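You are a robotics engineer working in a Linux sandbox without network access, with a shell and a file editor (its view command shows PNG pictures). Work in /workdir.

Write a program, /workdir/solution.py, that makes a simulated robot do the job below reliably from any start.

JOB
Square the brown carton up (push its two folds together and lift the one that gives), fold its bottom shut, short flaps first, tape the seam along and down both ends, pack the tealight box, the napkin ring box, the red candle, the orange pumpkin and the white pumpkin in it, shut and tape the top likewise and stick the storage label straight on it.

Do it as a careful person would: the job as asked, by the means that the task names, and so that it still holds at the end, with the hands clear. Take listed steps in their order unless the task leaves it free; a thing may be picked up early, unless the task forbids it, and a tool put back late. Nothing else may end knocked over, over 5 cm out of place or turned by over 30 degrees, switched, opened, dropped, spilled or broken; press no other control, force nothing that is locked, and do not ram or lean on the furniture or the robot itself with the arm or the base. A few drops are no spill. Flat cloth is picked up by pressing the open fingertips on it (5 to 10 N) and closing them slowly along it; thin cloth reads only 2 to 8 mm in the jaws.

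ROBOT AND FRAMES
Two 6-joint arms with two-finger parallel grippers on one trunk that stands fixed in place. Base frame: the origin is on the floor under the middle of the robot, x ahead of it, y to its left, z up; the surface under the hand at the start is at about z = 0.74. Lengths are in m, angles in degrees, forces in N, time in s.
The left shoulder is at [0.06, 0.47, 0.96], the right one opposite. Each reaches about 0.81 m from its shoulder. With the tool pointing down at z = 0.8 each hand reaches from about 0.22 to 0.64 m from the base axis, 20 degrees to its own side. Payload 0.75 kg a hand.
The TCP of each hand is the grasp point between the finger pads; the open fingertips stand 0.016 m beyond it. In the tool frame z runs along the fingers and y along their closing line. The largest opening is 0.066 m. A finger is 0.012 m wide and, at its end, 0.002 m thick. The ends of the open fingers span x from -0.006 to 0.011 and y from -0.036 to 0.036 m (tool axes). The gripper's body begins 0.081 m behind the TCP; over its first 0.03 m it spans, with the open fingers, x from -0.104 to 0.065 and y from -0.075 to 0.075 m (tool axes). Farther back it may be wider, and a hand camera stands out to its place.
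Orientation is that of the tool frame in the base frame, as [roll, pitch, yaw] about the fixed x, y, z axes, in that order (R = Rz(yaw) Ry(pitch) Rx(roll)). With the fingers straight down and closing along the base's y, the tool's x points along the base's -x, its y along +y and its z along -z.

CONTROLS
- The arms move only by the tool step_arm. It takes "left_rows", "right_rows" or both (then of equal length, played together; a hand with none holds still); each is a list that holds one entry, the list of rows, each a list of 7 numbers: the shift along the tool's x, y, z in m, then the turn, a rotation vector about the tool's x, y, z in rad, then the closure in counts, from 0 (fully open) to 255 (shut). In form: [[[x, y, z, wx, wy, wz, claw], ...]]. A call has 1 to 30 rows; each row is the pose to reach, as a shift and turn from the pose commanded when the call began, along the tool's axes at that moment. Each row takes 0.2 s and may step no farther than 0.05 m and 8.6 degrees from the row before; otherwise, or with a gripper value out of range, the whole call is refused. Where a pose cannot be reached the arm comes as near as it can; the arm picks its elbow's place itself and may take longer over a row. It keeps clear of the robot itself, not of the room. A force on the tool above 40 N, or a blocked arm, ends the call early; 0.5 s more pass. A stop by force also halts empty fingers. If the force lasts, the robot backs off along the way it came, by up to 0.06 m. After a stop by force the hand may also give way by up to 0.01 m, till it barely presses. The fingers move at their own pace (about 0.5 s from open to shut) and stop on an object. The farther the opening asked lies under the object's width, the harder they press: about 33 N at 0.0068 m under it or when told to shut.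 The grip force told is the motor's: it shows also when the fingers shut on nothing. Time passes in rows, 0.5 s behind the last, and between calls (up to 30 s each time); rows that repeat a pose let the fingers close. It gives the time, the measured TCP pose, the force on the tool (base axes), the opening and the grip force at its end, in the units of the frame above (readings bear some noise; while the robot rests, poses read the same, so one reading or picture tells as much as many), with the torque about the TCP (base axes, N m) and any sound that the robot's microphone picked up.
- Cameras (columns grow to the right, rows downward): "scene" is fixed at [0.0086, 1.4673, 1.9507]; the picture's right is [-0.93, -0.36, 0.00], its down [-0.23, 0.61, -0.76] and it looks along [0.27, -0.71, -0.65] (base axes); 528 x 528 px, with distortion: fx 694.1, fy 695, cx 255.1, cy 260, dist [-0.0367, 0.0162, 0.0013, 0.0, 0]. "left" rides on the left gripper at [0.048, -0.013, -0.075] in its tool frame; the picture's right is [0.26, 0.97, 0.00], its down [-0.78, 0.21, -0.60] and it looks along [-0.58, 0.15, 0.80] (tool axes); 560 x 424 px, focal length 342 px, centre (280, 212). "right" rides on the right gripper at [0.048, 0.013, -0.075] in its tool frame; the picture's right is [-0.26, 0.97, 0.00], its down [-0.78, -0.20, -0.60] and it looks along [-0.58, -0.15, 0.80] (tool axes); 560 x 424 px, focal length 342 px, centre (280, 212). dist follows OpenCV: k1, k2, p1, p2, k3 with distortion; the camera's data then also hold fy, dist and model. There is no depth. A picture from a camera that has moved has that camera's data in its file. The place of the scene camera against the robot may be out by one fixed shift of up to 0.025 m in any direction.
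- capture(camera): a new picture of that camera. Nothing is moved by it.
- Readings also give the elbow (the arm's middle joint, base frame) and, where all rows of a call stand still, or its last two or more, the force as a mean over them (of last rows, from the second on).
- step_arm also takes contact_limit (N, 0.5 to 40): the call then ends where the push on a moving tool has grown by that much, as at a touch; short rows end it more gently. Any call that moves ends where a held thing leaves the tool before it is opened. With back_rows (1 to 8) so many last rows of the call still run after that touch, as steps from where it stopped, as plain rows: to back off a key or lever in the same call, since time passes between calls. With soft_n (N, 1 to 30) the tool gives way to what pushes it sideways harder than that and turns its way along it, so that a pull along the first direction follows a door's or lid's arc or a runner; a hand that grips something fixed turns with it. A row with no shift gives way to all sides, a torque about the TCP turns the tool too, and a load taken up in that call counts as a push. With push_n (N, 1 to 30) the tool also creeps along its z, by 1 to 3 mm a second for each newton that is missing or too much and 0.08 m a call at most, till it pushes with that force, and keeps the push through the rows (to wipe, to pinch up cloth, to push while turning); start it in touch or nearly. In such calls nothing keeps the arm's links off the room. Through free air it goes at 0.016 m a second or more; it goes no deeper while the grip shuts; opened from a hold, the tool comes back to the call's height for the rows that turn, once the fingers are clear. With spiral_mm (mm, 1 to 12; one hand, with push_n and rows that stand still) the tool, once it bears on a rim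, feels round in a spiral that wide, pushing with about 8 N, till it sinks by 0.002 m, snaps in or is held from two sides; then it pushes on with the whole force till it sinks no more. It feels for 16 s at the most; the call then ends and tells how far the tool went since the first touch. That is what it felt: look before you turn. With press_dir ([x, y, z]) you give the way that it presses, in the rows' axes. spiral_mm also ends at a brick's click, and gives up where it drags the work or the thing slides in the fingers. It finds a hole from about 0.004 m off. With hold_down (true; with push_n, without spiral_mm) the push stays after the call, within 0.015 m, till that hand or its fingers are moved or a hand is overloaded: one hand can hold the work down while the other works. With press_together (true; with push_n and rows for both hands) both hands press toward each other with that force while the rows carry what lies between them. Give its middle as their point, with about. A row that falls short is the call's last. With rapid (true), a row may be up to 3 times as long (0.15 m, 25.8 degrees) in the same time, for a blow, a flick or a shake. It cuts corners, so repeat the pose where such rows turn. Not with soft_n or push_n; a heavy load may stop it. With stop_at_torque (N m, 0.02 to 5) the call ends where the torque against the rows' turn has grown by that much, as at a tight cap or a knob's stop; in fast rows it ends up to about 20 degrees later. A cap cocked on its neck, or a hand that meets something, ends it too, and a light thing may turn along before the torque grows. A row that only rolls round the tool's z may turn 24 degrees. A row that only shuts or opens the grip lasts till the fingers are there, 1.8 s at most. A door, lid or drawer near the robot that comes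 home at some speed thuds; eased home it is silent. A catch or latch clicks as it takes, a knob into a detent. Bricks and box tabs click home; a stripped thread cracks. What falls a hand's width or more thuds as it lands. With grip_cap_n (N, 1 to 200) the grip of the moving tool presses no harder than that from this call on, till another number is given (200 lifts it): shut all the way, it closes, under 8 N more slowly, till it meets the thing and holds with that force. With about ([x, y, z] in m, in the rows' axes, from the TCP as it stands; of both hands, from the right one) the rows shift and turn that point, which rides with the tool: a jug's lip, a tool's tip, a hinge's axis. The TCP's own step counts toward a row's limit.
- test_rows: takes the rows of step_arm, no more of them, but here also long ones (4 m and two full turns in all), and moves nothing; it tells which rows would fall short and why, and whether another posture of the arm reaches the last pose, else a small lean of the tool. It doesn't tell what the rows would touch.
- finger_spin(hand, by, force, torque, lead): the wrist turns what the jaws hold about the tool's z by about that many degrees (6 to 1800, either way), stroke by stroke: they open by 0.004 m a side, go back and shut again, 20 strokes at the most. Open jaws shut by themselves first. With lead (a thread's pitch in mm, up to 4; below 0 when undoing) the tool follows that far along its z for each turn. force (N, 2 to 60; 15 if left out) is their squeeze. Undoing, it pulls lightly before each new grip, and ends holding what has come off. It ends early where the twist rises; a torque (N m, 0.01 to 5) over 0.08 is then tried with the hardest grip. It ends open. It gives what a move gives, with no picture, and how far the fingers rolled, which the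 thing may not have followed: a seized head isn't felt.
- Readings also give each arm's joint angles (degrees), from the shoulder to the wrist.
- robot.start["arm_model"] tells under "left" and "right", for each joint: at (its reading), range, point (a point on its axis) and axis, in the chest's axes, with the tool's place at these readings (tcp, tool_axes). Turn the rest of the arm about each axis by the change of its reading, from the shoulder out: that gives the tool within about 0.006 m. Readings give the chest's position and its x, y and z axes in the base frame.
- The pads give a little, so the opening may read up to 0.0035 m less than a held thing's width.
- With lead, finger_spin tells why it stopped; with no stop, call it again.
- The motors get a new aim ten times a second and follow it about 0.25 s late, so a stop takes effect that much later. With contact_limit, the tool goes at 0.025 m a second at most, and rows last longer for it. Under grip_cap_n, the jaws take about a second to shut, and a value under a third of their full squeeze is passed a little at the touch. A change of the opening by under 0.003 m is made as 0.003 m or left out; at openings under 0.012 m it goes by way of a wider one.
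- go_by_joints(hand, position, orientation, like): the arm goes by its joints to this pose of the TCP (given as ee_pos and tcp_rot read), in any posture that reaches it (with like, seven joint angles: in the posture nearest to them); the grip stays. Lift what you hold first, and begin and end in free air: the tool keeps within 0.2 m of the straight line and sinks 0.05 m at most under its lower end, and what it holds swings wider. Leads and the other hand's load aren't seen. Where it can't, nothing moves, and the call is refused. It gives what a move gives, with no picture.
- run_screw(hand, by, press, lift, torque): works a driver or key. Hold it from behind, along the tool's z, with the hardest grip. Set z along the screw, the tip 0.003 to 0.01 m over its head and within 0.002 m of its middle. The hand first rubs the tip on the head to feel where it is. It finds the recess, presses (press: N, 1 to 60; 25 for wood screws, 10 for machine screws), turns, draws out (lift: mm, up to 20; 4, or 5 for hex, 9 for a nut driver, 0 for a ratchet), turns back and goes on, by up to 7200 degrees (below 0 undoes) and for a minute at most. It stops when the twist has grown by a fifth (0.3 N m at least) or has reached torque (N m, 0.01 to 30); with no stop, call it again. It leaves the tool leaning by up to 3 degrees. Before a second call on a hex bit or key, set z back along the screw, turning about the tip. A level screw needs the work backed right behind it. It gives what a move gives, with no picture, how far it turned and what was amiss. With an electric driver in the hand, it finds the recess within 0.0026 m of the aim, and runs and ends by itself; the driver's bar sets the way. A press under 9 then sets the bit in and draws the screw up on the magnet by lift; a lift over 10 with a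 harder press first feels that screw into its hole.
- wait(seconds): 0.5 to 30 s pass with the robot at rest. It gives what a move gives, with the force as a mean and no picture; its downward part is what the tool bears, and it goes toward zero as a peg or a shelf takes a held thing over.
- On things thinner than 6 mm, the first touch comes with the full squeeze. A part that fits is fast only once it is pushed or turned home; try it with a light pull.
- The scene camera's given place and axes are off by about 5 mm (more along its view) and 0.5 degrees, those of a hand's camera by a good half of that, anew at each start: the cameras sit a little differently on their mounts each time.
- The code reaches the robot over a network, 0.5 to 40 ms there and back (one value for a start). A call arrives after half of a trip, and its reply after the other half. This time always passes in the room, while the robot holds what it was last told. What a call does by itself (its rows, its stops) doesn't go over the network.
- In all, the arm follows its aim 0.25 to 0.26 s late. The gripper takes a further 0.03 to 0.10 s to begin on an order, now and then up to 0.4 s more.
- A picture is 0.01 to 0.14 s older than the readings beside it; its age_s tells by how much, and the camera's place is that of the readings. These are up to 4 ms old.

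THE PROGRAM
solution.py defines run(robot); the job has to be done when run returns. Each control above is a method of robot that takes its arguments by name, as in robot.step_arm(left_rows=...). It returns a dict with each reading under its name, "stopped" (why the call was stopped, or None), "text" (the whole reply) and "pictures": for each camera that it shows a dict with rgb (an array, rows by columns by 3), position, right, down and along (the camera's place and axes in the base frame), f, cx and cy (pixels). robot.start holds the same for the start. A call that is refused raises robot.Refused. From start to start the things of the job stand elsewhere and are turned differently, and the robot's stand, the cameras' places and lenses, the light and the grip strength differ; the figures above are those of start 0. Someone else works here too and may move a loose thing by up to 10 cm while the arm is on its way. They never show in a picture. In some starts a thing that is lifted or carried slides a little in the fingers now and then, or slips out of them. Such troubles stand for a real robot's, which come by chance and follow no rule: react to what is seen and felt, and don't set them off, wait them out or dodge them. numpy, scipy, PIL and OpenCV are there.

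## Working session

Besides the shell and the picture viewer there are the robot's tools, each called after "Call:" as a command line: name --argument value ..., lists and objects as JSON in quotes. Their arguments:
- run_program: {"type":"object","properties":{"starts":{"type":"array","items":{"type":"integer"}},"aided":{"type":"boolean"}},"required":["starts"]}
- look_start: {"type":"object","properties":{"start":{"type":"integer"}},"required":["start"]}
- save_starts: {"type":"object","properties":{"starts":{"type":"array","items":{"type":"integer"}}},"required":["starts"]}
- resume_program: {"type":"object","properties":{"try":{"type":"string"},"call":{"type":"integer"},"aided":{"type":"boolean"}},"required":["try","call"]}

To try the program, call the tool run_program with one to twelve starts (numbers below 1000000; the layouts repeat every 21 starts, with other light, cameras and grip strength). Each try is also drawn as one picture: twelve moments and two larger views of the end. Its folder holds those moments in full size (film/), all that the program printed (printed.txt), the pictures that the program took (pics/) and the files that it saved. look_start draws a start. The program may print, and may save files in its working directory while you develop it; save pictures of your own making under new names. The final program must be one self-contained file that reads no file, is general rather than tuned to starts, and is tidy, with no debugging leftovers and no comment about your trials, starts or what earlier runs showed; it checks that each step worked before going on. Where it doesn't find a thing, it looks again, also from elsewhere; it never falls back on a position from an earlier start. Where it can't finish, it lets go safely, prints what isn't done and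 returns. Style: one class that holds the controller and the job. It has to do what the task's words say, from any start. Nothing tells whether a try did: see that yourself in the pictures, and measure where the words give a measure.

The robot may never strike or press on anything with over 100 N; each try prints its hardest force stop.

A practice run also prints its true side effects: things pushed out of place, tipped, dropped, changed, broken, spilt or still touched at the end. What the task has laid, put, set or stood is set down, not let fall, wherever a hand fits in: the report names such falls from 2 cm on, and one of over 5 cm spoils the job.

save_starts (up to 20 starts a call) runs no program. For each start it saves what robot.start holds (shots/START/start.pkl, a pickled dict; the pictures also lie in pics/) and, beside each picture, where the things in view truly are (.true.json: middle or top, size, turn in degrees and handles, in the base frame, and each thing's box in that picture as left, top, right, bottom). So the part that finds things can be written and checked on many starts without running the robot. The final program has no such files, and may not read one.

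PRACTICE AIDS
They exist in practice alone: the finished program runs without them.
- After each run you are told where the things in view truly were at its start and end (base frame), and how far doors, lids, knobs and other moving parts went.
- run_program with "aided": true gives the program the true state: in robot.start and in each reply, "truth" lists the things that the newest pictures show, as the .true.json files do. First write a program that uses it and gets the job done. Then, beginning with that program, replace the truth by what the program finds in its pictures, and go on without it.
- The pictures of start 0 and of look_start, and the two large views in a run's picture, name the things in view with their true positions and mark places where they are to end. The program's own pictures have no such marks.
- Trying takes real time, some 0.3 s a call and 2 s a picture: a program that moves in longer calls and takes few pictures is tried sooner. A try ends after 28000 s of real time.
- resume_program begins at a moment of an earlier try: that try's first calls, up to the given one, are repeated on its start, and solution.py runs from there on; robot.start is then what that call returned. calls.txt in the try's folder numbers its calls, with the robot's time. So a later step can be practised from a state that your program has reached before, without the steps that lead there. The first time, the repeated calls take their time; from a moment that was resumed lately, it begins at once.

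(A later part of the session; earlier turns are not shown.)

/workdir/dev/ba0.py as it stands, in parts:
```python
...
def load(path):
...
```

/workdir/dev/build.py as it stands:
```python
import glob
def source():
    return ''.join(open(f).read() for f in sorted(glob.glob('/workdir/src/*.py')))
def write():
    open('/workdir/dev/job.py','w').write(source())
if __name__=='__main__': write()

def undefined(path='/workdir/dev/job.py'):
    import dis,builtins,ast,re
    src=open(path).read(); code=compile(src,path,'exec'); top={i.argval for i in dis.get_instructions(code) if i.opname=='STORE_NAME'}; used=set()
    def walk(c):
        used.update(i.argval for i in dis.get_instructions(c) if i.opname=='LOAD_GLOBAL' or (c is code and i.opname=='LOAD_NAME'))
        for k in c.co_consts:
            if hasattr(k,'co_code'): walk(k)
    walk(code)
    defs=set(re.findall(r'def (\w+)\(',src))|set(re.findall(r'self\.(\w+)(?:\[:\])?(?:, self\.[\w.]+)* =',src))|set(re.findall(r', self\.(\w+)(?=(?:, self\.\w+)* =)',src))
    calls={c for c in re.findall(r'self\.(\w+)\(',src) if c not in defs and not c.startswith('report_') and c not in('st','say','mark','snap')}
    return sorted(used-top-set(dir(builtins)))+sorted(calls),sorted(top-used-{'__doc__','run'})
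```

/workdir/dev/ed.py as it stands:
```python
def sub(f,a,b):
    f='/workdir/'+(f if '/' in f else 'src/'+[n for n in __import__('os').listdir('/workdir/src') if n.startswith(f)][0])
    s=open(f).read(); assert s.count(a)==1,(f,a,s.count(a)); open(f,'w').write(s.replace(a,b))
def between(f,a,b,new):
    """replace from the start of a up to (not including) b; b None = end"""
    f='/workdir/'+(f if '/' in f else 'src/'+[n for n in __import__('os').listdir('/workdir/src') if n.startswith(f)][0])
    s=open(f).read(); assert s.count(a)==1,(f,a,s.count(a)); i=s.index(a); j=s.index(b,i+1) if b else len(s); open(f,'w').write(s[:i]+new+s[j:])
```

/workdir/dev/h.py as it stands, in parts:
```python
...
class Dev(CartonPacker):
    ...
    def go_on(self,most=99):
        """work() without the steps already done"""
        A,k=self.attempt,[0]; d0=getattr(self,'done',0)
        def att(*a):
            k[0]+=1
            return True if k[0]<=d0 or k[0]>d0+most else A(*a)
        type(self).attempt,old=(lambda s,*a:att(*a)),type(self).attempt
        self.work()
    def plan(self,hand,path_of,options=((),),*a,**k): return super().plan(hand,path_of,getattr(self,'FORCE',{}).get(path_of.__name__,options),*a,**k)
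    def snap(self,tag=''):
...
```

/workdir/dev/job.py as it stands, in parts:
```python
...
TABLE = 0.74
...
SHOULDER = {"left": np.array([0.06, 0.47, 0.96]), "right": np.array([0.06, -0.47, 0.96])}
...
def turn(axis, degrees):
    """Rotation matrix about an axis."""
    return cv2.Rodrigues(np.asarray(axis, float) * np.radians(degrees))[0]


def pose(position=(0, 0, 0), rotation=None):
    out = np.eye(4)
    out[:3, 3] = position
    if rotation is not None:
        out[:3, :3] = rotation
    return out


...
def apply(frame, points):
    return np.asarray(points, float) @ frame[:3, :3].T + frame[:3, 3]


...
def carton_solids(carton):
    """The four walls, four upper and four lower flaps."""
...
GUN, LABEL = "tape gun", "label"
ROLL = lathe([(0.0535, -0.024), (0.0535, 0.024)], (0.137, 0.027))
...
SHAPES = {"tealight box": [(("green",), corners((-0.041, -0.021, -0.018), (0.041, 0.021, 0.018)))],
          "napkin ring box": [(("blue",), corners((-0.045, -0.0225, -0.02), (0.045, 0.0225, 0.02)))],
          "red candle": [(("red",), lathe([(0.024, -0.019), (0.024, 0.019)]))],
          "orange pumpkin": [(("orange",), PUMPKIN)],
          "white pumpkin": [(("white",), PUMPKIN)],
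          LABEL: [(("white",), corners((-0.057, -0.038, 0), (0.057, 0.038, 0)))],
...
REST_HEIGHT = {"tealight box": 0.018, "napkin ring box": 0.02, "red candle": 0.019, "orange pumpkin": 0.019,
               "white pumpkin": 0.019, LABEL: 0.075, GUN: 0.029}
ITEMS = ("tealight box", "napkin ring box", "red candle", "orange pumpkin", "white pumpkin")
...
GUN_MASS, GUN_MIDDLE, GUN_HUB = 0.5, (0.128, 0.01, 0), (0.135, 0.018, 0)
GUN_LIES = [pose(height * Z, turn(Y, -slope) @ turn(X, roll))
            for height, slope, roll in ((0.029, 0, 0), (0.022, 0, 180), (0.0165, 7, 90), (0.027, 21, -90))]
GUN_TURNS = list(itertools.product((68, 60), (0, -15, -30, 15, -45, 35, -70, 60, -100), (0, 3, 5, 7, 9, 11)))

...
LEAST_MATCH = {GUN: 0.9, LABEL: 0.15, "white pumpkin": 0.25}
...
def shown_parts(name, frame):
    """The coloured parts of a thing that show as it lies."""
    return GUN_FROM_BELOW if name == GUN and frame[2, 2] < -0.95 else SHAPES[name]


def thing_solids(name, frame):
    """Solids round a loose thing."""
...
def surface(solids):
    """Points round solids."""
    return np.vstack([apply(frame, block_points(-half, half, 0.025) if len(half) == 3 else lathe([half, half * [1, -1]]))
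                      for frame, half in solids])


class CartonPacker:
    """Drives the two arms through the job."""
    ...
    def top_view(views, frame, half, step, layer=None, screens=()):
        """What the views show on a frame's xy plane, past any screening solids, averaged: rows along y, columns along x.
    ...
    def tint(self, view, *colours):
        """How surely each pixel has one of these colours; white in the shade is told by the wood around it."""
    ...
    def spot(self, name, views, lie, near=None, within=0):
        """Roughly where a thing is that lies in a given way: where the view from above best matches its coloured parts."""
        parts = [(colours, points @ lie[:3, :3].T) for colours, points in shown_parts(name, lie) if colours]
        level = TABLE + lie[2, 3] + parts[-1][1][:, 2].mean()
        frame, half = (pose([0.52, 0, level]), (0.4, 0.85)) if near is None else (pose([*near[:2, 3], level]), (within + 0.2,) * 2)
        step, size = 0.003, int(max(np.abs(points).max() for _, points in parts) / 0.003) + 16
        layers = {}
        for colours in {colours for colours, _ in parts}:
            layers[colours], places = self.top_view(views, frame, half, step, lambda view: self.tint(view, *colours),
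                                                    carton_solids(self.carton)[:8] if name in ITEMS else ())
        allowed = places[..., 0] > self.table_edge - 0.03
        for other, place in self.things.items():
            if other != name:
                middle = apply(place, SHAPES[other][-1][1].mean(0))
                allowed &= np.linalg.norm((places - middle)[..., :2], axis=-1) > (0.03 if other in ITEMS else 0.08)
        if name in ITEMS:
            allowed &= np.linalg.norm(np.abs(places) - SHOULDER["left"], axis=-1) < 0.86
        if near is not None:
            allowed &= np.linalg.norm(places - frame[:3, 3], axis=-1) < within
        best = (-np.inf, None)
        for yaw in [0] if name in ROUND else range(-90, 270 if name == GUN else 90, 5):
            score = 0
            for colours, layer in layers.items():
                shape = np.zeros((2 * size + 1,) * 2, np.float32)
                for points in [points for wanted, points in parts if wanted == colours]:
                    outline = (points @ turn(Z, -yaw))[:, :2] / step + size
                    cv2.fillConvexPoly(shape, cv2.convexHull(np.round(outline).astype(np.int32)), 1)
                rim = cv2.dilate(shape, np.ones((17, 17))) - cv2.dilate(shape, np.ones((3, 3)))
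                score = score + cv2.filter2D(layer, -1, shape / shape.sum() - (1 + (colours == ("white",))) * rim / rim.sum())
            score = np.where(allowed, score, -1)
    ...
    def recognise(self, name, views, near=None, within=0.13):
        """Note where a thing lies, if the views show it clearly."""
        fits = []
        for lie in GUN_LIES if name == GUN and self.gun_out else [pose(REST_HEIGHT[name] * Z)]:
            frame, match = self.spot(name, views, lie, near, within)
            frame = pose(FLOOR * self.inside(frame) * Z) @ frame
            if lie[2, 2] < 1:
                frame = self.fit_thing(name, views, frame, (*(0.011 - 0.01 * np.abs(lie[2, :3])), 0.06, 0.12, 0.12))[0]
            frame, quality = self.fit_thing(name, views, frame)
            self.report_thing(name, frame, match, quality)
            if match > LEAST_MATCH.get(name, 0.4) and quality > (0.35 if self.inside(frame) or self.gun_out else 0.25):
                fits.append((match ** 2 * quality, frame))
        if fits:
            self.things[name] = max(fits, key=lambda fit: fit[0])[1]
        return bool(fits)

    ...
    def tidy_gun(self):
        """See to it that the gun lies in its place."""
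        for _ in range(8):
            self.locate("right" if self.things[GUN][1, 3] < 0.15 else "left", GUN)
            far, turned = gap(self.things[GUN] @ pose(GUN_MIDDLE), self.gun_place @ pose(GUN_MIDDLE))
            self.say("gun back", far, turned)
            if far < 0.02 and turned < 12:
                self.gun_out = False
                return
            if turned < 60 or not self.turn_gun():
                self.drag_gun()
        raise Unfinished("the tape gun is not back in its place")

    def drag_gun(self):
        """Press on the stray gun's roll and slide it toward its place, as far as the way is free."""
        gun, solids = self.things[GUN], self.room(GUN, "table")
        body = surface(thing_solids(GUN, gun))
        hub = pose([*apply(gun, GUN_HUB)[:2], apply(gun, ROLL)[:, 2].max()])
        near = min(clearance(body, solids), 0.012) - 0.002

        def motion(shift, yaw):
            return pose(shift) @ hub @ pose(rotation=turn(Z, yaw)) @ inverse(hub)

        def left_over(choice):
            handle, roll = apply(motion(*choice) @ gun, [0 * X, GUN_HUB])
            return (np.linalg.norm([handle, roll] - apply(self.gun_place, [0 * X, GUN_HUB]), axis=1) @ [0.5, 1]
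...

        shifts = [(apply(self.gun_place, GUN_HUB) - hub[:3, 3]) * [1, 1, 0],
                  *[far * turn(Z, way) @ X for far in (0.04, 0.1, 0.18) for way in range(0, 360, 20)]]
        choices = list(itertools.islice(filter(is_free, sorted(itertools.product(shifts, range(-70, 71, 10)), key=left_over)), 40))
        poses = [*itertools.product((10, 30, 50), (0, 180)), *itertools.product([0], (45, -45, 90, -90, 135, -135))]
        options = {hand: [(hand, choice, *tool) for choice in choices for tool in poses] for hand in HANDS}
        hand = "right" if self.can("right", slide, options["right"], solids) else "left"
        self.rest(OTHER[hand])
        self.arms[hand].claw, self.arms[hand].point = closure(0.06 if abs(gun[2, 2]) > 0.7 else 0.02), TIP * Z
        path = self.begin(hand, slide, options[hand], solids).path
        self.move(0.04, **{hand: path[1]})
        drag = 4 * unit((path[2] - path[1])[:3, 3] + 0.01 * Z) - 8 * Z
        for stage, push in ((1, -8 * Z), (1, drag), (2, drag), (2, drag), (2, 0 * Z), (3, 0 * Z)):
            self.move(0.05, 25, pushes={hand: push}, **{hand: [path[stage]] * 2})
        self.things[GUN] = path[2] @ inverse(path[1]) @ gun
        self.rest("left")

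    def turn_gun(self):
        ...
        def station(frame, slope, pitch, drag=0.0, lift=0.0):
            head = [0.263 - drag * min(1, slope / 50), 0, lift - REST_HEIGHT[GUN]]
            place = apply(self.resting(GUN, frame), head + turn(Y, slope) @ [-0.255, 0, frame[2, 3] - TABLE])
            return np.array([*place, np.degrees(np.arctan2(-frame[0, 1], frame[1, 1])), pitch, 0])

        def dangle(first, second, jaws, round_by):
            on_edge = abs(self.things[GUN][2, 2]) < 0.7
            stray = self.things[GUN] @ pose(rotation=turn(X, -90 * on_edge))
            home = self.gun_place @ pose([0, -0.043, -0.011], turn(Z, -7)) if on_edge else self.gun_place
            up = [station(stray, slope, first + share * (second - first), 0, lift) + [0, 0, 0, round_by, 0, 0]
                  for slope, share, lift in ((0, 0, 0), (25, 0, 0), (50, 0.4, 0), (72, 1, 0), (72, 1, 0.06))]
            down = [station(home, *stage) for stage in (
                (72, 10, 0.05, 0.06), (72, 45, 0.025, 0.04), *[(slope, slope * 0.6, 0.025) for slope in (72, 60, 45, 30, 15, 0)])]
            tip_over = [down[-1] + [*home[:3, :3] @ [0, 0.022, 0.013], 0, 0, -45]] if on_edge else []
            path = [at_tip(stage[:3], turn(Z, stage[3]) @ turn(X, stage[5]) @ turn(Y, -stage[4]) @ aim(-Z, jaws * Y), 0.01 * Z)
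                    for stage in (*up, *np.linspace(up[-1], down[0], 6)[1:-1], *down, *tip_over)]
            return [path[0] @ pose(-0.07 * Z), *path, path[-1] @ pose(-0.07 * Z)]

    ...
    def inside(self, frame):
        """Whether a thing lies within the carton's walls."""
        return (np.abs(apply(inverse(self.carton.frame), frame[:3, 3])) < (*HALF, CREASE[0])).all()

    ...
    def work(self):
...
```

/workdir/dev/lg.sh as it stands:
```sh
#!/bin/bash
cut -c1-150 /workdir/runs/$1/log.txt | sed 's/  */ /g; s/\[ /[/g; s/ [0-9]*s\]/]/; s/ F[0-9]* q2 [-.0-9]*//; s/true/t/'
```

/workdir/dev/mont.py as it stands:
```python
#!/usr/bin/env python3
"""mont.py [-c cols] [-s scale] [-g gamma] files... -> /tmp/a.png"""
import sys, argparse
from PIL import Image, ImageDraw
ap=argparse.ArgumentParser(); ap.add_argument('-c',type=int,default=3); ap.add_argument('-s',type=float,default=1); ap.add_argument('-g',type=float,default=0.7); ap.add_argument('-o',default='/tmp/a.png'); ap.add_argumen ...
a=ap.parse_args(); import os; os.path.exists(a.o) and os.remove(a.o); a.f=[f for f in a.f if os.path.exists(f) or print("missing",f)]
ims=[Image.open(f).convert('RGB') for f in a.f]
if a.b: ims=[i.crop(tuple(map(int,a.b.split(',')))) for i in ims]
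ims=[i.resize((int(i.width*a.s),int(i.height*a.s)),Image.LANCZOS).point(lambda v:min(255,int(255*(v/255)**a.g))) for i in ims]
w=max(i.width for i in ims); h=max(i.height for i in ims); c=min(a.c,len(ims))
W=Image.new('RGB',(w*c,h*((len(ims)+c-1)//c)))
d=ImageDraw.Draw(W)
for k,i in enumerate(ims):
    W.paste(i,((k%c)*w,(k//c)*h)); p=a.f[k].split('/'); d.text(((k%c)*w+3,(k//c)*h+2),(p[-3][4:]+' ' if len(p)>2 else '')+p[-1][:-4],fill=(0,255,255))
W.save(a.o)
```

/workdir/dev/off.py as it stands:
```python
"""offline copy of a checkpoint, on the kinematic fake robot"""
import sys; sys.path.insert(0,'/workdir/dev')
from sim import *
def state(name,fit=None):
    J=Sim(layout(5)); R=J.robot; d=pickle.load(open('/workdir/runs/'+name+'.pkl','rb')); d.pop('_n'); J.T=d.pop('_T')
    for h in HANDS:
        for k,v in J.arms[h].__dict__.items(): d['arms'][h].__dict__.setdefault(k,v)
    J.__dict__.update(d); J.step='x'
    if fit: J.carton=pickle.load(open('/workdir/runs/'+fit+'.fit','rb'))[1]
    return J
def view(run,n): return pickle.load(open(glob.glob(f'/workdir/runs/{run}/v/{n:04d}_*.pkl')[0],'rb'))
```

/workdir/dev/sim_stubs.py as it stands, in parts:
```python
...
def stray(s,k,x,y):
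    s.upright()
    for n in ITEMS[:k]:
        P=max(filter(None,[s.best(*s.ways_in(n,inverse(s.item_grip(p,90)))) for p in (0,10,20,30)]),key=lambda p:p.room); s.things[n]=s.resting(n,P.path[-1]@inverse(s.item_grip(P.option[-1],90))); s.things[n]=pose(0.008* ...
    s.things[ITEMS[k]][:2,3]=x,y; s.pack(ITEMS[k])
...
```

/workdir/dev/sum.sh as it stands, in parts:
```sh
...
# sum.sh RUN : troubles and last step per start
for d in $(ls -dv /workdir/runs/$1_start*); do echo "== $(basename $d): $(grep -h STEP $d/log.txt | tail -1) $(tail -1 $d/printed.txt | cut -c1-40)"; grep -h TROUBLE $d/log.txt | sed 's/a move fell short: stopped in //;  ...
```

Call:
run_program --starts '[22,24,27,28,30]' --aided true

```text
start 22: the program ran to its end; ended at 638 s after 352 calls; force stops 0; side effects: none; picture: runs/103_start22/film.png
truly, at the start (base frame, m): brown carton middle [0.45, 0.085, 0.742], turned -90.0 degrees; tealight box middle [0.555, 0.48, 0.758], turned -160.0 degrees; brown carton inside top [0.4, 0.085, 0.828], turned -90.0 degrees; napkin ring box middle [0.46, 0.36, 0.76], turned 80.0 degrees; red candle middle [0.641, 0.157, 0.761], turned 159.0 degrees; orange pumpkin middle [0.371, 0.466, 0.762], turned -78.0 degrees; white pumpkin middle [0.514, 0.253, 0.762], turned 175.0 degrees; storage label middle [0.675, -0.34, 0.815], turned -90.0 degrees; brown carton back bottom flap middle [0.351, -0.085, 0.752], turned to 0.0 degrees (shut 90.0, open 0.0); brown carton back wall middle [0.45, -0.085, 0.752], turned to 178.0 degrees (shut 90.0, open 0.0); brown carton front bottom flap middle [0.351, 0.085, 0.742], turned to 0.0 degrees (shut 90.0, open 0.0); brown carton left bottom flap middle [0.355, 0.12, 0.749], turned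 to 0.0 degrees (shut 90.0, open 0.0); brown carton left wall middle [0.45, 0.12, 0.749], turned to 2.0 degrees (shut 90.0, open 0.0); brown carton back top flap middle [0.549, -0.085, 0.752], turned to 0.0 degrees (shut 90.0, open 0.0); brown carton front top flap middle [0.549, 0.085, 0.742], turned to 0.0 degrees (shut 90.0, open 0.0); brown carton left top flap middle [0.545, 0.12, 0.749], turned to 0.0 degrees (shut 90.0, open 0.0)
truly, at the end (base frame, m): brown carton middle [0.313, -0.107, 0.881], turned -54.0 degrees; tealight box middle [0.555, 0.48, 0.758], turned -160.0 degrees; napkin ring box middle [0.46, 0.36, 0.76], turned 80.0 degrees; red candle middle [0.641, 0.157, 0.761], turned 159.0 degrees; orange pumpkin middle [0.371, 0.466, 0.762], turned -78.0 degrees; white pumpkin middle [0.514, 0.253, 0.762], turned 175.0 degrees; storage label middle [0.675, -0.34, 0.815], turned -90.0 degrees; brown carton right bottom flap middle [0.43, -0.12, 0.935], turned to 87.8 degrees (shut 90.0, open 0.0); brown carton front bottom flap middle [0.341, -0.087, 0.963], turned to 53.1 degrees (shut 90.0, open 0.0); brown carton back bottom flap middle [0.426, -0.026, 0.964], turned to 51.7 degrees (shut 90.0, open 0.0); brown carton left bottom flap middle [0.336, 0.007, 0.935], turned to 87.9 degrees (shut 90.0, open 0.0); brown carton back wall middle [0.454, -0.006, 0.881], turned to 90.6 degrees (shut 90.0, open 0.0); brown carton left wall middle [0.311, 0.042, 0.881], turned to 89.4 degrees (shut 90.0, open 0.0)
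truly, parts that move: brown carton back bottom flap turns from 90 (shut) to 0 (open) degrees: 0 at the start, -0.1 to 90.3 on the way, 51.7 at the end; brown carton back wall turns from 90 (shut) to 0 (open) degrees: 178 at the start, 45 to 178 on the way, 90.6 at the end; brown carton front bottom flap turns from 90 (shut) to 0 (open) degrees: 0 at the start, 0 to 90.3 on the way, 53.1 at the end; brown carton left bottom flap turns from 90 (shut) to 0 (open) degrees: 0 at the start, 0 to 131 on the way, 87.9 at the end; brown carton left wall turns from 90 (shut) to 0 (open) degrees: 2 at the start, 2 to 135 on the way, 89.4 at the end; brown carton back top flap turns from 90 (shut) to 0 (open) degrees: 0 at the start, 0 to 0.9 on the way, 0.9 at the end; brown carton front top flap turns from 90 (shut) to 0 (open) degrees: 0 at the start, 0 to 0.6 on the way, 0.6 at the end; brown carton left top flap turns from 90 (shut) to 0 (open) degrees: 0 at the start, 0 to 0 on the way, -0 at the end
The carton is packed, taped and labelled.

start 24: the program ran to its end; ended at 479 s after 272 calls; force stops 0; side effects: none; picture: runs/103_start24/film.png
truly, at the start (base frame, m): brown carton middle [0.466, -0.002, 0.742], turned -89.0 degrees; tealight box middle [0.663, 0.127, 0.758], turned 75.0 degrees; brown carton inside top [0.416, -0.003, 0.828], turned -89.0 degrees; napkin ring box middle [0.313, 0.279, 0.76], turned -95.0 degrees; red candle middle [0.636, 0.271, 0.761], turned -51.0 degrees; orange pumpkin middle [0.439, 0.178, 0.762], turned 4.0 degrees; white pumpkin middle [0.523, 0.253, 0.762], turned 107.0 degrees; storage label middle [0.777, -0.422, 0.815], turned -63.0 degrees; brown carton back bottom flap middle [0.371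, -0.173, 0.752], turned to 0.0 degrees (shut 90.0, open 0.0); brown carton front bottom flap middle [0.367, -0.004, 0.742], turned to 0.0 degrees (shut 90.0, open 0.0); brown carton left bottom flap middle [0.37, 0.032, 0.749], turned to 0.0 degrees (shut 90.0, open 0.0); brown carton right bottom flap middle [0.375, -0.208, 0.745], turned to -0.0 degrees (shut 90.0, open 0.0); brown carton back wall middle [0.47, -0.171, 0.752], turned to 178.0 degrees (shut 90.0, open 0.0); brown carton left wall middle [0.465, 0.034, 0.749], turned to 2.0 degrees (shut 90.0, open 0.0); brown carton right wall middle [0.47, -0.207, 0.745], turned to 2.0 degrees (shut 90.0, open 0.0); brown carton left top flap middle [0.56, 0.036, 0.749], turned to 0.0 degrees (shut 90.0, open 0.0)
truly, at the end (base frame, m): brown carton middle [0.308, -0.108, 0.881], turned -54.0 degrees; tealight box middle [0.663, 0.127, 0.758], turned 75.0 degrees; red candle middle [0.636, 0.271, 0.761], turned -51.0 degrees; orange pumpkin middle [0.439, 0.178, 0.762], turned 4.0 degrees; white pumpkin middle [0.523, 0.253, 0.762], turned 107.0 degrees; storage label middle [0.777, -0.422, 0.815], turned -63.0 degrees; red tape gun middle [0.488, -0.382, 0.789], turned 78.0 degrees; brown carton right wall middle [0.452, -0.156, 0.881], turned to 88.8 degrees (shut 90.0, open 0.0); brown carton right bottom flap middle [0.427, -0.121, 0.934], turned to 88.3 degrees (shut 90.0, open 0.0); brown carton front bottom flap middle [0.336, -0.088, 0.963], turned to 53.1 degrees (shut 90.0, open 0.0); brown carton right top flap middle [0.451, -0.156, 0.787], turned to -0.0 degrees (shut 90.0, open 0.0); brown carton front top flap middle [0.309, -0.107, 0.783], turned to 1.5 degrees (shut 90.0, open 0.0); brown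 carton back bottom flap middle [0.423, -0.028, 0.964], turned to 51.7 degrees (shut 90.0, open 0.0); brown carton left wall middle [0.307, 0.04, 0.881], turned to 88.8 degrees (shut 90.0, open 0.0); brown carton back wall middle [0.45, -0.008, 0.881], turned to 91.2 degrees (shut 90.0, open 0.0); brown carton left bottom flap middle [0.332, 0.005, 0.934], turned to 88.4 degrees (shut 90.0, open 0.0)
truly, parts that move: brown carton back bottom flap turns from 90 (shut) to 0 (open) degrees: 0 at the start, -0.7 to 90.3 on the way, 51.7 at the end; brown carton front bottom flap turns from 90 (shut) to 0 (open) degrees: 0 at the start, 0 to 90.3 on the way, 53.1 at the end; brown carton left bottom flap turns from 90 (shut) to 0 (open) degrees: 0 at the start, 0 to 127.2 on the way, 88.4 at the end; brown carton right bottom flap turns from 90 (shut) to 0 (open) degrees: -0 at the start, -0 to 128.4 on the way, 88.3 at the end; brown carton back wall turns from 90 (shut) to 0 (open) degrees: 178 at the start, 45.6 to 178 on the way, 91.2 at the end; brown carton left wall turns from 90 (shut) to 0 (open) degrees: 2 at the start, 2 to 134.4 on the way, 88.8 at the end; brown carton right wall turns from 90 (shut) to 0 (open) degrees: 2 at the start, 2 to 134.4 on the way, 88.8 at the end; brown carton left top flap turns from 90 (shut) to 0 (open) degrees: 0 at the start, 0 to 0 on the way, 0 at the end
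The carton is packed, taped and labelled.

start 27: the program ran to its end; ended at 435 s after 237 calls; force stops 0; side effects: none; picture: runs/103_start27/film.png
truly, at the start (base frame, m): brown carton middle [0.419, 0.028, 0.742], turned -88.0 degrees; tealight box middle [0.494, 0.504, 0.758], turned -179.0 degrees; brown carton inside top [0.369, 0.026, 0.828], turned -88.0 degrees; napkin ring box middle [0.692, 0.147, 0.76], turned -78.0 degrees; red candle middle [0.472, 0.336, 0.761], turned -9.0 degrees; orange pumpkin middle [0.325, 0.465, 0.762], turned -76.0 degrees; white pumpkin middle [0.338, 0.261, 0.762], turned 51.0 degrees; storage label middle [0.675, -0.34, 0.815], turned -90.0 degrees; brown carton front bottom flap middle [0.32, 0.024, 0.742], turned to 0.0 degrees (shut 90.0, open 0.0); brown carton left bottom flap middle [0.322, 0.059, 0.749], turned to 0.0 degrees (shut 90.0, open 0.0); brown carton back bottom flap middle [0.326, -0.146, 0.752], turned to 0.0 degrees (shut 90.0, open 0.0); brown carton right bottom flap middle [0.332, -0.18, 0.745], turned to -0.0 degrees (shut 90.0, open 0.0); brown carton left wall middle [0.417, 0.063, 0.749], turned to 2.0 degrees (shut 90.0, open 0.0); brown carton back wall middle [0.425, -0.142, 0.752], turned to 178.0 degrees (shut 90.0, open 0.0); brown carton right wall middle [0.426, -0.177, 0.745], turned to 2.0 degrees (shut 90.0, open 0.0); brown carton left top flap middle [0.512, 0.067, 0.749], turned to 0.0 degrees (shut 90.0, open 0.0)
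truly, at the end (base frame, m): brown carton middle [0.303, -0.101, 0.881], turned -56.0 degrees; tealight box middle [0.494, 0.504, 0.758], turned -179.0 degrees; napkin ring box middle [0.692, 0.147, 0.76], turned -78.0 degrees; red candle middle [0.472, 0.336, 0.761], turned -9.0 degrees; orange pumpkin middle [0.325, 0.465, 0.762], turned -76.0 degrees; storage label middle [0.675, -0.34, 0.815], turned -90.0 degrees; red tape gun middle [0.339, -0.763, 0.767], turned 109.0 degrees; brown carton left wall middle [0.308, 0.048, 0.881], turned to 89.7 degrees (shut 90.0, open 0.0); brown carton left bottom flap middle [0.332, 0.012, 0.935], turned to 87.7 degrees (shut 90.0, open 0.0)
truly, parts that move: brown carton front bottom flap turns from 90 (shut) to 0 (open) degrees: 0 at the start, 0 to 90.3 on the way, 53.1 at the end; brown carton left bottom flap turns from 90 (shut) to 0 (open) degrees: 0 at the start, 0 to 128.5 on the way, 87.7 at the end; brown carton back bottom flap turns from 90 (shut) to 0 (open) degrees: 0 at the start, 0 to 90.3 on the way, 51.8 at the end; brown carton right bottom flap turns from 90 (shut) to 0 (open) degrees: -0 at the start, -0 to 130.8 on the way, 87.6 at the end; brown carton left wall turns from 90 (shut) to 0 (open) degrees: 2 at the start, 2 to 133.9 on the way, 89.7 at the end; brown carton back wall turns from 90 (shut) to 0 (open) degrees: 178 at the start, 46.1 to 178 on the way, 90.3 at the end; brown carton right wall turns from 90 (shut) to 0 (open) degrees: 2 at the start, 2 to 133.9 on the way, 89.7 at the end; brown carton left top flap turns from 90 (shut) to 0 (open) degrees: 0 at the start, 0 to 0 on the way, -0 at the end
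The carton is packed, taped and labelled.

start 28: the program ran to its end; ended at 459 s after 264 calls; force stops 0; side effects: none; picture: runs/103_start28/film.png
truly, at the start (base frame, m): brown carton middle [0.5, -0.038, 0.742], turned -82.0 degrees; tealight box middle [0.554, 0.301, 0.758], turned -136.0 degrees; brown carton inside top [0.451, -0.045, 0.828], turned -82.0 degrees; napkin ring box middle [0.495, 0.424, 0.76], turned 149.0 degrees; red candle middle [0.499, 0.146, 0.761], turned 87.0 degrees; orange pumpkin middle [0.358, 0.21, 0.762], turned -171.0 degrees; white pumpkin middle [0.374, 0.293, 0.762], turned -177.0 degrees; storage label middle [0.689, -0.444, 0.815], turned -126.0 degrees; brown carton front bottom flap middle [0.402, -0.052, 0.742], turned to 0.0 degrees (shut 90.0, open 0.0); brown carton left bottom flap middle [0.401, -0.017, 0.749], turned to 0.0 degrees (shut 90.0, open 0.0); brown carton back bottom flap middle [0.427, -0.22, 0.752], turned to 0.0 degrees (shut 90.0, open 0.0); brown carton left wall middle [0.495, -0.003, 0.749], turned to 2.0 degrees (shut 90.0, open 0.0); brown carton back wall middle [0.525, -0.206, 0.752], turned to 178.0 degrees (shut 90.0, open 0.0); brown carton left top flap middle [0.589, 0.011, 0.749], turned to 0.0 degrees (shut 90.0, open 0.0); brown carton front top flap middle [0.598, -0.023, 0.742], turned to 0.0 degrees (shut 90.0, open 0.0); brown carton back top flap middle [0.623, -0.192, 0.752], turned to 0.0 degrees (shut 90.0, open 0.0)
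truly, at the end (base frame, m): brown carton middle [0.315, -0.107, 0.881], turned -53.0 degrees; tealight box middle [0.554, 0.301, 0.758], turned -136.0 degrees; napkin ring box middle [0.495, 0.424, 0.76], turned 149.0 degrees; red candle middle [0.499, 0.146, 0.761], turned 87.0 degrees; orange pumpkin middle [0.358, 0.21, 0.762], turned -171.0 degrees; white pumpkin middle [0.374, 0.293, 0.762], turned -177.0 degrees; storage label middle [0.689, -0.444, 0.815], turned -126.0 degrees; red tape gun middle [0.574, -0.542, 0.767], turned 154.0 degrees; label feeder middle [0.71, -0.459, 0.777], turned -126.0 degrees; brown carton left wall middle [0.311, 0.042, 0.881], turned to 89.3 degrees (shut 90.0, open 0.0); brown carton left bottom flap middle [0.337, 0.007, 0.935], turned to 88.0 degrees (shut 90.0, open 0.0); brown carton right bottom flap middle [0.432, -0.118, 0.935], turned to 87.9 degrees (shut 90.0, open 0.0)
truly, parts that move: brown carton front bottom flap turns from 90 (shut) to 0 (open) degrees: 0 at the start, 0 to 90.3 on the way, 53.2 at the end; brown carton left bottom flap turns from 90 (shut) to 0 (open) degrees: 0 at the start, 0 to 133.3 on the way, 88 at the end; brown carton back bottom flap turns from 90 (shut) to 0 (open) degrees: 0 at the start, -0.2 to 90.3 on the way, 51.6 at the end; brown carton left wall turns from 90 (shut) to 0 (open) degrees: 2 at the start, 2 to 135 on the way, 89.3 at the end; brown carton back wall turns from 90 (shut) to 0 (open) degrees: 178 at the start, 45 to 178 on the way, 90.7 at the end; brown carton left top flap turns from 90 (shut) to 0 (open) degrees: 0 at the start, 0 to 0 on the way, -0 at the end; brown carton front top flap turns from 90 (shut) to 0 (open) degrees: 0 at the start, 0 to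 1.5 on the way, 1.5 at the end; brown carton back top flap turns from 90 (shut) to 0 (open) degrees: 0 at the start, -0.1 to 1 on the way, 1 at the end
The carton is packed, taped and labelled.

start 30: the program ran to its end; ended at 529 s after 276 calls; force stops 0; side effects: none; picture: runs/103_start30/film.png
truly, at the start (base frame, m): brown carton middle [0.483, 0.013, 0.742], turned -107.0 degrees; tealight box middle [0.65, 0.206, 0.758], turned -112.0 degrees; brown carton inside top [0.436, 0.028, 0.828], turned -107.0 degrees; napkin ring box middle [0.55, 0.242, 0.76], turned 53.0 degrees; red candle middle [0.406, 0.246, 0.761], turned -6.0 degrees; orange pumpkin middle [0.355, 0.376, 0.762], turned -130.0 degrees; white pumpkin middle [0.32, 0.218, 0.762], turned 137.0 degrees; storage label middle [0.669, -0.451, 0.815], turned -117.0 degrees; brown carton back bottom flap middle [0.338, -0.12, 0.752], turned to 0.0 degrees (shut 90.0, open 0.0); brown carton front bottom flap middle [0.389, 0.042, 0.742], turned to 0.0 degrees (shut 90.0, open 0.0); brown carton back wall middle [0.433, -0.149, 0.752], turned to 178.0 degrees (shut 90.0, open 0.0); brown carton left bottom flap middle [0.403, 0.075, 0.749], turned to 0.0 degrees (shut 90.0, open 0.0); brown carton left wall middle [0.493, 0.047, 0.749], turned to 2.0 degrees (shut 90.0, open 0.0); brown carton back top flap middle [0.527, -0.178, 0.752], turned to 0.0 degrees (shut 90.0, open 0.0); brown carton front top flap middle [0.577, -0.016, 0.742], turned to 0.0 degrees (shut 90.0, open 0.0); brown carton left top flap middle [0.584, 0.019, 0.749], turned to 0.0 degrees (shut 90.0, open 0.0)
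truly, at the end (base frame, m): brown carton middle [0.307, -0.106, 0.881], turned -52.0 degrees; tealight box middle [0.65, 0.206, 0.758], turned -112.0 degrees; napkin ring box middle [0.55, 0.242, 0.76], turned 53.0 degrees; red candle middle [0.406, 0.246, 0.761], turned -6.0 degrees; orange pumpkin middle [0.355, 0.376, 0.762], turned -130.0 degrees; white pumpkin middle [0.32, 0.218, 0.762], turned 137.0 degrees; storage label middle [0.669, -0.451, 0.815], turned -117.0 degrees; brown carton right bottom flap middle [0.426, -0.116, 0.934], turned to 88.8 degrees (shut 90.0, open 0.0); brown carton front bottom flap middle [0.334, -0.085, 0.963], turned to 53.2 degrees (shut 90.0, open 0.0); brown carton back bottom flap middle [0.42, -0.024, 0.964], turned to 51.7 degrees (shut 90.0, open 0.0); brown carton left bottom flap middle [0.327, 0.006, 0.934], turned to 88.9 degrees (shut 90.0, open 0.0); brown carton back wall middle [0.447, -0.004, 0.881], turned to 92.0 degrees (shut 90.0, open 0.0); brown carton left wall middle [0.302, 0.041, 0.881], turned to 88.0 degrees (shut 90.0, open 0.0)
truly, parts that move: brown carton back bottom flap turns from 90 (shut) to 0 (open) degrees: 0 at the start, 0 to 90.3 on the way, 51.7 at the end; brown carton front bottom flap turns from 90 (shut) to 0 (open) degrees: 0 at the start, 0 to 90.3 on the way, 53.2 at the end; brown carton back wall turns from 90 (shut) to 0 (open) degrees: 178 at the start, 45 to 178 on the way, 92 at the end; brown carton left bottom flap turns from 90 (shut) to 0 (open) degrees: 0 at the start, 0 to 124.2 on the way, 88.9 at the end; brown carton left wall turns from 90 (shut) to 0 (open) degrees: 2 at the start, 2 to 135 on the way, 88 at the end; brown carton back top flap turns from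 90 (shut) to 0 (open) degrees: 0 at the start, 0 to 0.8 on the way, 0.8 at the end; brown carton front top flap turns from 90 (shut) to 0 (open) degrees: 0 at the start, 0 to 2.1 on the way, 2.1 at the end; brown carton left top flap turns from 90 (shut) to 0 (open) degrees: 0 at the start, 0 to 0 on the way, -0 at the end
The carton is packed, taped and labelled.
```

```bash
cd /workdir/dev && for d in ../runs/103_*; do echo == $d; sh lg.sh $(basename $d) | grep -E "DROP|RESULT|gun back|TROUBLE|plan.*(slide|dangle)" | grep -v "again dropped" | sed 's/a move fell short: stopped in //; s/np.int64//; s/(array//; s/gun back/gb/; s/plan //' | cut -c1-105 | tr '\n' '|'; echo; done
```

```text
== ../runs/103_start22
[46] left slide ['left', 10] 48|[47] right slide ['right', 10] 50|[218] DROP 0 [0.4185 -0.3976 0.9837]|[221] RESULT 0 True|[262] TROUBLE 1 fold_long_flaps the tape gun is not to be seen @ fetch_gun:1789 come_to:1263 locate:1256|[264] RESULT 1 True|[306] TROUBLE 2 fold_long_flaps the tape gun is not to be seen @ fetch_gun:1789 come_to:1263 locate:1256|[308] RESULT 2 True|[350] TROUBLE 3 fold_long_flaps the tape gun is not to be seen @ fetch_gun:1789 come_to:1263 locate:1256|[352] RESULT 3 True|
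== ../runs/103_start24
[46] left slide ['left', 10] 50|[47] right slide ['right', 10] 34|[235] DROP 0 [0.507 -0.222 0.9483]|[238] RESULT 0 True|[259] TROUBLE 1 fold_long_flaps the right hand has no room for its take @ fetch_gun:1789 come_to:1264 <la|[261] RESULT 1 True|[265] TROUBLE 2 fold_long_flaps the right hand has no room for its take @ fetch_gun:1789 come_to:1264 <la|[267] RESULT 2 True|[270] TROUBLE 3 fold_long_flaps the right hand has no room for its take @ fetch_gun:1789 come_to:1264 <la|[272] RESULT 3 True|
== ../runs/103_start27
[200] DROP 0 [0.5238 -0.4315 0.927 ]|[203] RESULT 0 True|[224] TROUBLE 1 fold_long_flaps the right hand has no reach for its take @ fetch_gun:1789 come_to:1264 <l|[226] RESULT 1 True|[230] TROUBLE 2 fold_long_flaps the right hand has no reach for its take @ fetch_gun:1789 come_to:1264 <l|[232] RESULT 2 True|[235] TROUBLE 3 fold_long_flaps the right hand has no reach for its take @ fetch_gun:1789 come_to:1264 <l|[237] RESULT 3 True|
== ../runs/103_start28
[46] left slide ['left', 25] 30|[47] right slide ['right', 10] 48|[227] DROP 0 [0.4334 -0.4098 0.9634]|[230] RESULT 0 True|[251] TROUBLE 1 fold_long_flaps the right hand has no reach for its take @ fetch_gun:1789 come_to:1264 <l|[253] RESULT 1 True|[257] TROUBLE 2 fold_long_flaps the right hand has no reach for its take @ fetch_gun:1789 come_to:1264 <l|[259] RESULT 2 True|[262] TROUBLE 3 fold_long_flaps the right hand has no reach for its take @ fetch_gun:1789 come_to:1264 <l|[264] RESULT 3 True|
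== ../runs/103_start30
[211] DROP 0 [0.4679 -0.3368 0.8289]|[214] RESULT 0 True|[248] DROP 1 [0.5467 -0.235 0.9193]|[251] RESULT 1 True|[272] TROUBLE 1 fold_long_flaps the right hand has no reach for its take @ fetch_gun:1789 come_to:1264 <l|[274] RESULT 2 True|[274] TROUBLE 2 fold_long_flaps the right camera cannot be brought to face [0.88 0.58 0.75] @ fetch_gun:1|[276] RESULT 3 True|
```

```bash
cd /workdir/dev && python3 - <<'E'
from ed import *
sub('dev/h.py','''        self.work()
''','''        self.work(); type(self).attempt=old
''')
E
python3 mont.py -c 4 -s 0.62 $(for s in 22 24 27 30; do ls ../runs/103_start$s/v/*_scene_trouble.jpg | head -1; done)
```

```text
(no output)
```

View /tmp/a.png

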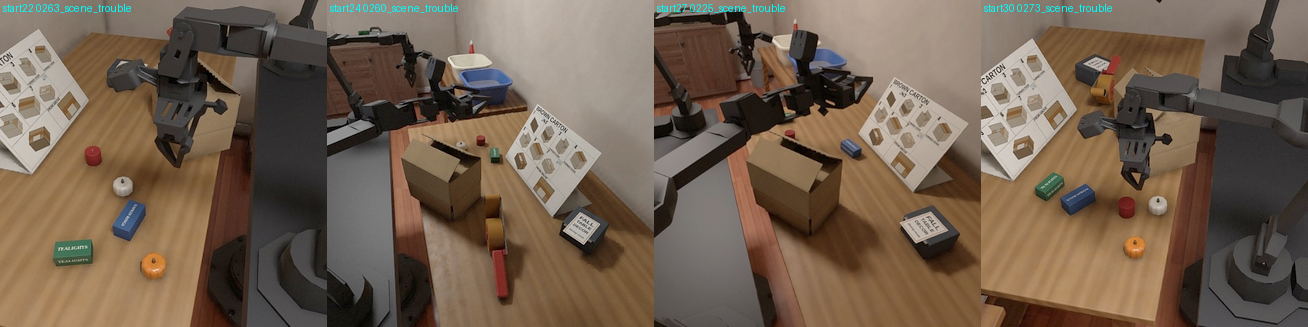

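```bash
cd /workdir/dev && sh lg.sh 103_start22 | sed -n '/DROP 0/,$p' | grep "see tape" | head -12 | cut -c1-70 | tr '\n' '|'; echo; sh lg.sh 103_start30 | sed -n '/DROP 1/,$p' | grep "see tape" | head -12 | cut -c1-70| tr '\n' '|'; python3 mont.py -c 4 -s 0.58 $(ls ../runs/103_start22/v/02[2-3]*_right.jpg | sed -n '1p;2p') $(ls ../runs/103_start30/v/025[2-9]*_right.jpg | head -2)
```

```text
[242] see tape gun m1.23 q0.13 [17. 20. -138.] y-15|[242] see tape gun m1.00 q0.13 [27. 8. -146.] y26|[242] see tape gun m1.37 q0.26 [-0. 31. -151.] y-4|[242] see tape gun m1.31 q0.25 [0. 30. -143.] y-2|[262] see tape gun m1.23 q0.12 [18. 20. -139.] y-14|[262] see tape gun m1.00 q0.13 [34. 11. -146.] y24|[262] see tape gun m1.37 q0.26 [0. 31. -152.] y-4|[262] see tape gun m1.31 q0.25 [2. 30. -143.] y-2|[286] see tape gun m1.24 q0.13 [17. 20. -139.] y-15|[286] see tape gun m0.99 q0.10 [42. 15. -146.] y36|[286] see tape gun m1.36 q0.25 [-1. 30. -151.] y-3|[286] see tape gun m1.32 q0.24 [2. 30. -143.] y-2|
[272] see tape gun m0.87 q0.16 [-13. 113. -58.] y9|[272] see tape gun m0.95 q0.38 [194. 995. -65.] y13|[272] see tape gun m0.97 q0.16 [-0. 103. -67.] y18|[272] see tape gun m0.95 q0.11 [1. 107. -55.] y24|
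```

View /tmp/a.png

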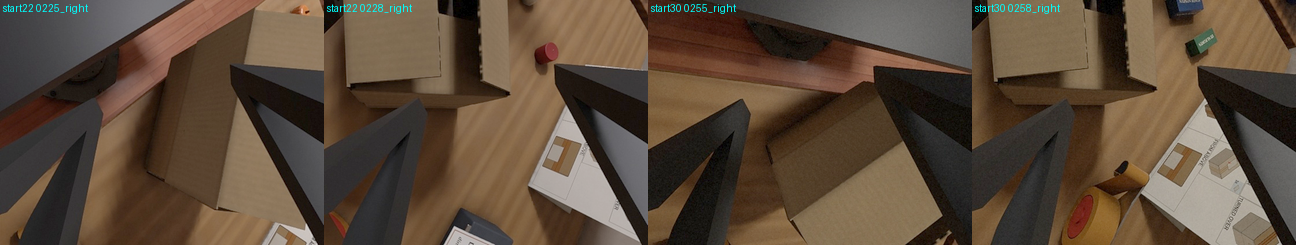

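```bash
cd /workdir/dev && python3 mont.py -c 3 -s 0.7 $(ls ../runs/103_start22/v/02[2-4]*_right.jpg | sed -n '3p;6p') $(ls ../runs/103_start30/v/026*_right.jpg | head -1); python3 - <<'E'
import pickle,sys
sys.path.insert(0,'/workdir/dev')
for s in (22,24,27,28,30):
    d=pickle.load(open(f'/workdir/runs/103_start{s}/trouble1.pkl','rb')); g=d['_T']['red tape gun']; print(s,{k:g[k] for k in g if k in('centre','handles','yaw','tilt','foot_top_z','size')})
E
grep -n "def fit_thing" -A34 ../src/30_see.py
```

```text
22 {'centre': [0.454, -0.4, 0.827], 'size': [0.307, 0.125, 0.058], 'yaw': 169.0, 'tilt': 90, 'foot_top_z': [0.671, 0.983], 'handles': [[0.502, -0.409, 0.908]]}
24 {'centre': [0.488, -0.382, 0.789], 'size': [0.307, 0.125, 0.058], 'yaw': 78.0, 'tilt': 90, 'foot_top_z': [0.676, 0.903], 'handles': [[0.468, -0.473, 0.772]]}
27 {'centre': [0.339, -0.763, 0.767], 'size': [0.307, 0.125, 0.058], 'yaw': 109.0, 'tilt': 174, 'foot_top_z': [0.721, 0.812], 'handles': [[0.353, -0.856, 0.758]]}
28 {'centre': [0.574, -0.542, 0.767], 'size': [0.307, 0.125, 0.058], 'yaw': 154.0, 'tilt': 176, 'foot_top_z': [0.727, 0.808], 'handles': [[0.651, -0.599, 0.761]]}
30 {'centre': [0.607, -0.343, 0.805], 'size': [0.307, 0.125, 0.058], 'yaw': 90.0, 'tilt': 90, 'foot_top_z': [0.734, 0.875], 'handles': [[0.607, -0.436, 0.827]]}
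133:    def fit_thing(self, name, views, frame, spread=(0.006, 0.006, 0.0015, 0, 0, 0.08)):
134-        """Shift and turn a thing's frame till its outline fits the views; also tell how well it does."""
135-        parts = shown_parts(name, frame)
136-
137-        def placed(values):
138-            return frame @ small_motion(values[:3], values[3:] * (name not in ROUND))
139-
140-        def vertices(values):
141-            return apply(placed(values), np.vstack([points for _, points in parts]))
142-
143-        def outlines(view, values):
144-            first, points = 0, vertices(values)
145-            for colours, part in parts:
146-                pixels = project(view, points[first:first + len(part)])[0].astype(np.float32)
147-                ring = first + cv2.convexHull(pixels, returnPoints=False)[:, 0]
148-                first += len(part)
149-                yield *along_lines(points, np.column_stack([ring, np.roll(ring, -1)]), 0.004), colours
150-
151-        values, quality = self.fit_edges(views, vertices, outlines, spread)
152-        return placed(values), quality
153-
154-    def fit_carton(self, views, carton, shift=0.012, yaw=4, skew=3, flaps=5):
155-        """Adjust a state of the carton to the views, by about these amounts; also tell how well it fits."""
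156-        def changed(values):
157-            skew, height = carton.skew + values[4], TOP if carton.lower.any() else CREASE[0] + FLAP
158-            if carton.frame[2, 2] < 0.5:
159-                height = lying_carton(np.eye(4), skew + 90).frame[2, 3]
160-            frame = pose([*carton.frame[:2, 3], TABLE + height] + values[:3], turn(Z, values[3]) @ carton.frame[:3, :3])
161-            return carton_at(frame, skew, carton.upper + values[5:], carton.lower)
162-
163-        def vertices(values):
164-            return np.vstack([apply(frame, corners(-half, half)) for frame, half in carton_solids(changed(values))])
165-
166-        def outlines(view, values):
167-            points = vertices(values)
```

View /tmp/a.png

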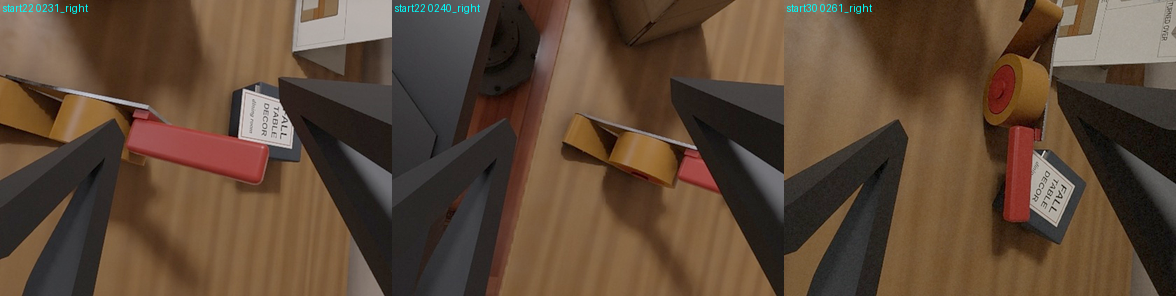

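```bash
cd /workdir/dev && python3 - <<'E'
from ed import *
between('10','GUN_LIES =','GUN_TURNS','''GUN_LIES = [pose(height * Z, turn(Y, slope) @ turn(X, roll)) for height, slope, roll in (
    (0.029, 0, 0), (0.021, -3, 180), (0.0165, -7, 90), (0.027, -21, -90), (0.174, 49, -90),
    (0.091, 15, 0), (0.09, 15, 180), (0.083, 8, 90), (0.087, 3, -90))]
''')
between('30','        level = TABLE + lie[2, 3]','        allowed = places','''        middle, half = ((0.52, 0), (0.4, 0.95)) if near is None else (near[:2, 3], (within + 0.2,) * 2)
        step, size = 0.003, int(max(np.abs(points).max() for _, points in parts) / 0.003) + 16
        layers = {}
        for colours, points in dict(parts[::-1]).items():
            level = pose([*middle, TABLE + lie[2, 3] + points[:, 2].mean()])
            layers[colours], places = self.top_view(views, level, half, step, lambda view: self.tint(view, *colours),
                                                    carton_solids(self.carton)[:8] if name in ITEMS else ())
''')
between('30','''        for other, place in self.things.items():
            if other != name:''','        best = (-np.inf, None)','''        for other, place in self.things.items():
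            if other != name and not (name == GUN and self.gun_out):
                taken = apply(place, SHAPES[other][-1][1].mean(0))
                allowed &= np.linalg.norm((places - taken)[..., :2], axis=-1) > (0.03 if other in ITEMS else 0.08)
        if name in ITEMS:
            allowed &= np.linalg.norm(np.abs(places) - SHOULDER["left"], axis=-1) < 0.86
        if name == GUN:
            allowed &= np.linalg.norm(places - SHOULDER["right"], axis=-1) < 1.05
        if near is not None:
            allowed &= np.linalg.norm(places[..., :2] - middle, axis=-1) < within
''')
sub('35','''            if match > LEAST_MATCH.get(name, 0.4) and quality > (0.35 if self.inside(frame) or self.gun_out else 0.25):
                fits.append((match ** 2 * quality, frame))
''','''            doubtful = self.inside(frame) or (self.gun_out and self.troubles < 3)
            if match > LEAST_MATCH.get(name, 0.4) and quality > (0.35 if doubtful else 0.25):
                fits.append((match ** 2 * quality, frame))
            if match > 1.45 and quality > 0.6:
                break
''')
sub('50','''            up = [station(stray, slope, first + share * (second - first), 0, lift) + [0, 0, 0, round_by, 0, 0]
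                  for slope, share, lift in ((0, 0, 0), (25, 0, 0), (50, 0.4, 0), (72, 1, 0), (72, 1, 0.06))]
''','''            slopes = np.linspace(np.degrees(np.arcsin((stray[2, 3] - TABLE - REST_HEIGHT[GUN]) / 0.255)), 72, 4)
            up = np.array([station(stray, slope, first + share * (second - first), 0, lift)
                           for slope, share, lift in zip((*slopes, 72), (0, 0, 0.4, 1, 1), (0, 0, 0, 0, 0.06))])
            up += [*apply(stray, 0.008 * X) - up[0, :3], round_by, 0, 0]
''')
sub('50','''[-0.255, 0, frame[2, 3] - TABLE])''','''[-0.255, 0, min(frame[2, 3] - TABLE, REST_HEIGHT[GUN])])''')
sub('50','''apply(gun, ROLL)[:, 2].max()])''','''apply(gun, GUN_HUB)[2] + 0.024 if flat else apply(gun, ROLL)[:, 2].max()])''')
sub('50','''        body = surface(thing_solids(GUN, gun))
''','''        body, flat = surface(thing_solids(GUN, gun)), abs(gun[2, 2]) > 0.7
''')
sub('50','''0.06 if abs(gun[2, 2]) > 0.7 else 0.02''','''0.06 if flat else 0.02''')
sub('10','frame[2, 2] < -0.95','frame[2, 2] < -0.9')
E
python3 build.py; cat > x_t.py <<'E'
from off import *
import time,h
for s,ns in ((22,(231,240)),(22,(240,)),(30,(261,)),(24,None),(27,None),(28,None)):
    run=f'103_start{s}'; J=state(run+'/trouble1'); J.troubles=0
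    if ns is None: ns=sorted(int(f.split('/')[-1][:4]) for f in glob.glob(f'/workdir/runs/{run}/v/*_right.pkl'))[-9:-2]
    V=[view(run,n) for n in ns]; t=time.time(); g=J.T['red tape gun']
    J.report_thing=lambda n,f,m,q: print('%.2f/%.2f'%(m,q),end=' ')
    ok=CartonPacker.recognise(J,GUN,V,pose([.48,-.45,.77]),.4); print('\n',s,ok,(apply(J.things[GUN],.006*X)-g['handles'][0]).round(3),(apply(J.things[GUN],[.0994,.017,0])-g['centre']).round(3),round(time.time()-t))
E
python3 x_t.py
```

```text
2.00/0.41 2.00/0.41 2.00/0.41 2.00/0.41 2.00/0.41 2.00/0.41 2.00/0.41 2.00/0.41 2.00/0.41 
 22 True [-0.016 -0.041 -0.138] [ 0.125 -0.033 -0.057] 0
2.00/0.41 2.00/0.41 2.00/0.41 2.00/0.41 2.00/0.41 2.00/0.41 2.00/0.41 2.00/0.41 2.00/0.41 
 22 True [-0.016 -0.041 -0.138] [ 0.125 -0.033 -0.057] 0
2.00/0.41 2.00/0.41 2.00/0.41 2.00/0.41 2.00/0.41 2.00/0.41 2.00/0.41 2.00/0.41 2.00/0.41 
 30 True [-0.121 -0.014 -0.057] [-0.028 -0.09  -0.035] 0
2.00/0.41 2.00/0.41 2.00/0.41 2.00/0.41 2.00/0.41 2.00/0.41 2.00/0.41 2.00/0.41 2.00/0.41 
 24 True [ 0.018  0.023 -0.002] [ 0.091 -0.051 -0.019] 0
2.00/0.41 2.00/0.41 2.00/0.41 2.00/0.41 2.00/0.41 2.00/0.41 2.00/0.41 2.00/0.41 2.00/0.41 
 27 True [0.133 0.406 0.012] [0.24  0.33  0.003] 0
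2.00/0.41 2.00/0.41 2.00/0.41 2.00/0.41 2.00/0.41 2.00/0.41 2.00/0.41 2.00/0.41 2.00/0.41 
 28 True [-0.165  0.149  0.009] [0.005 0.109 0.003] 0
```

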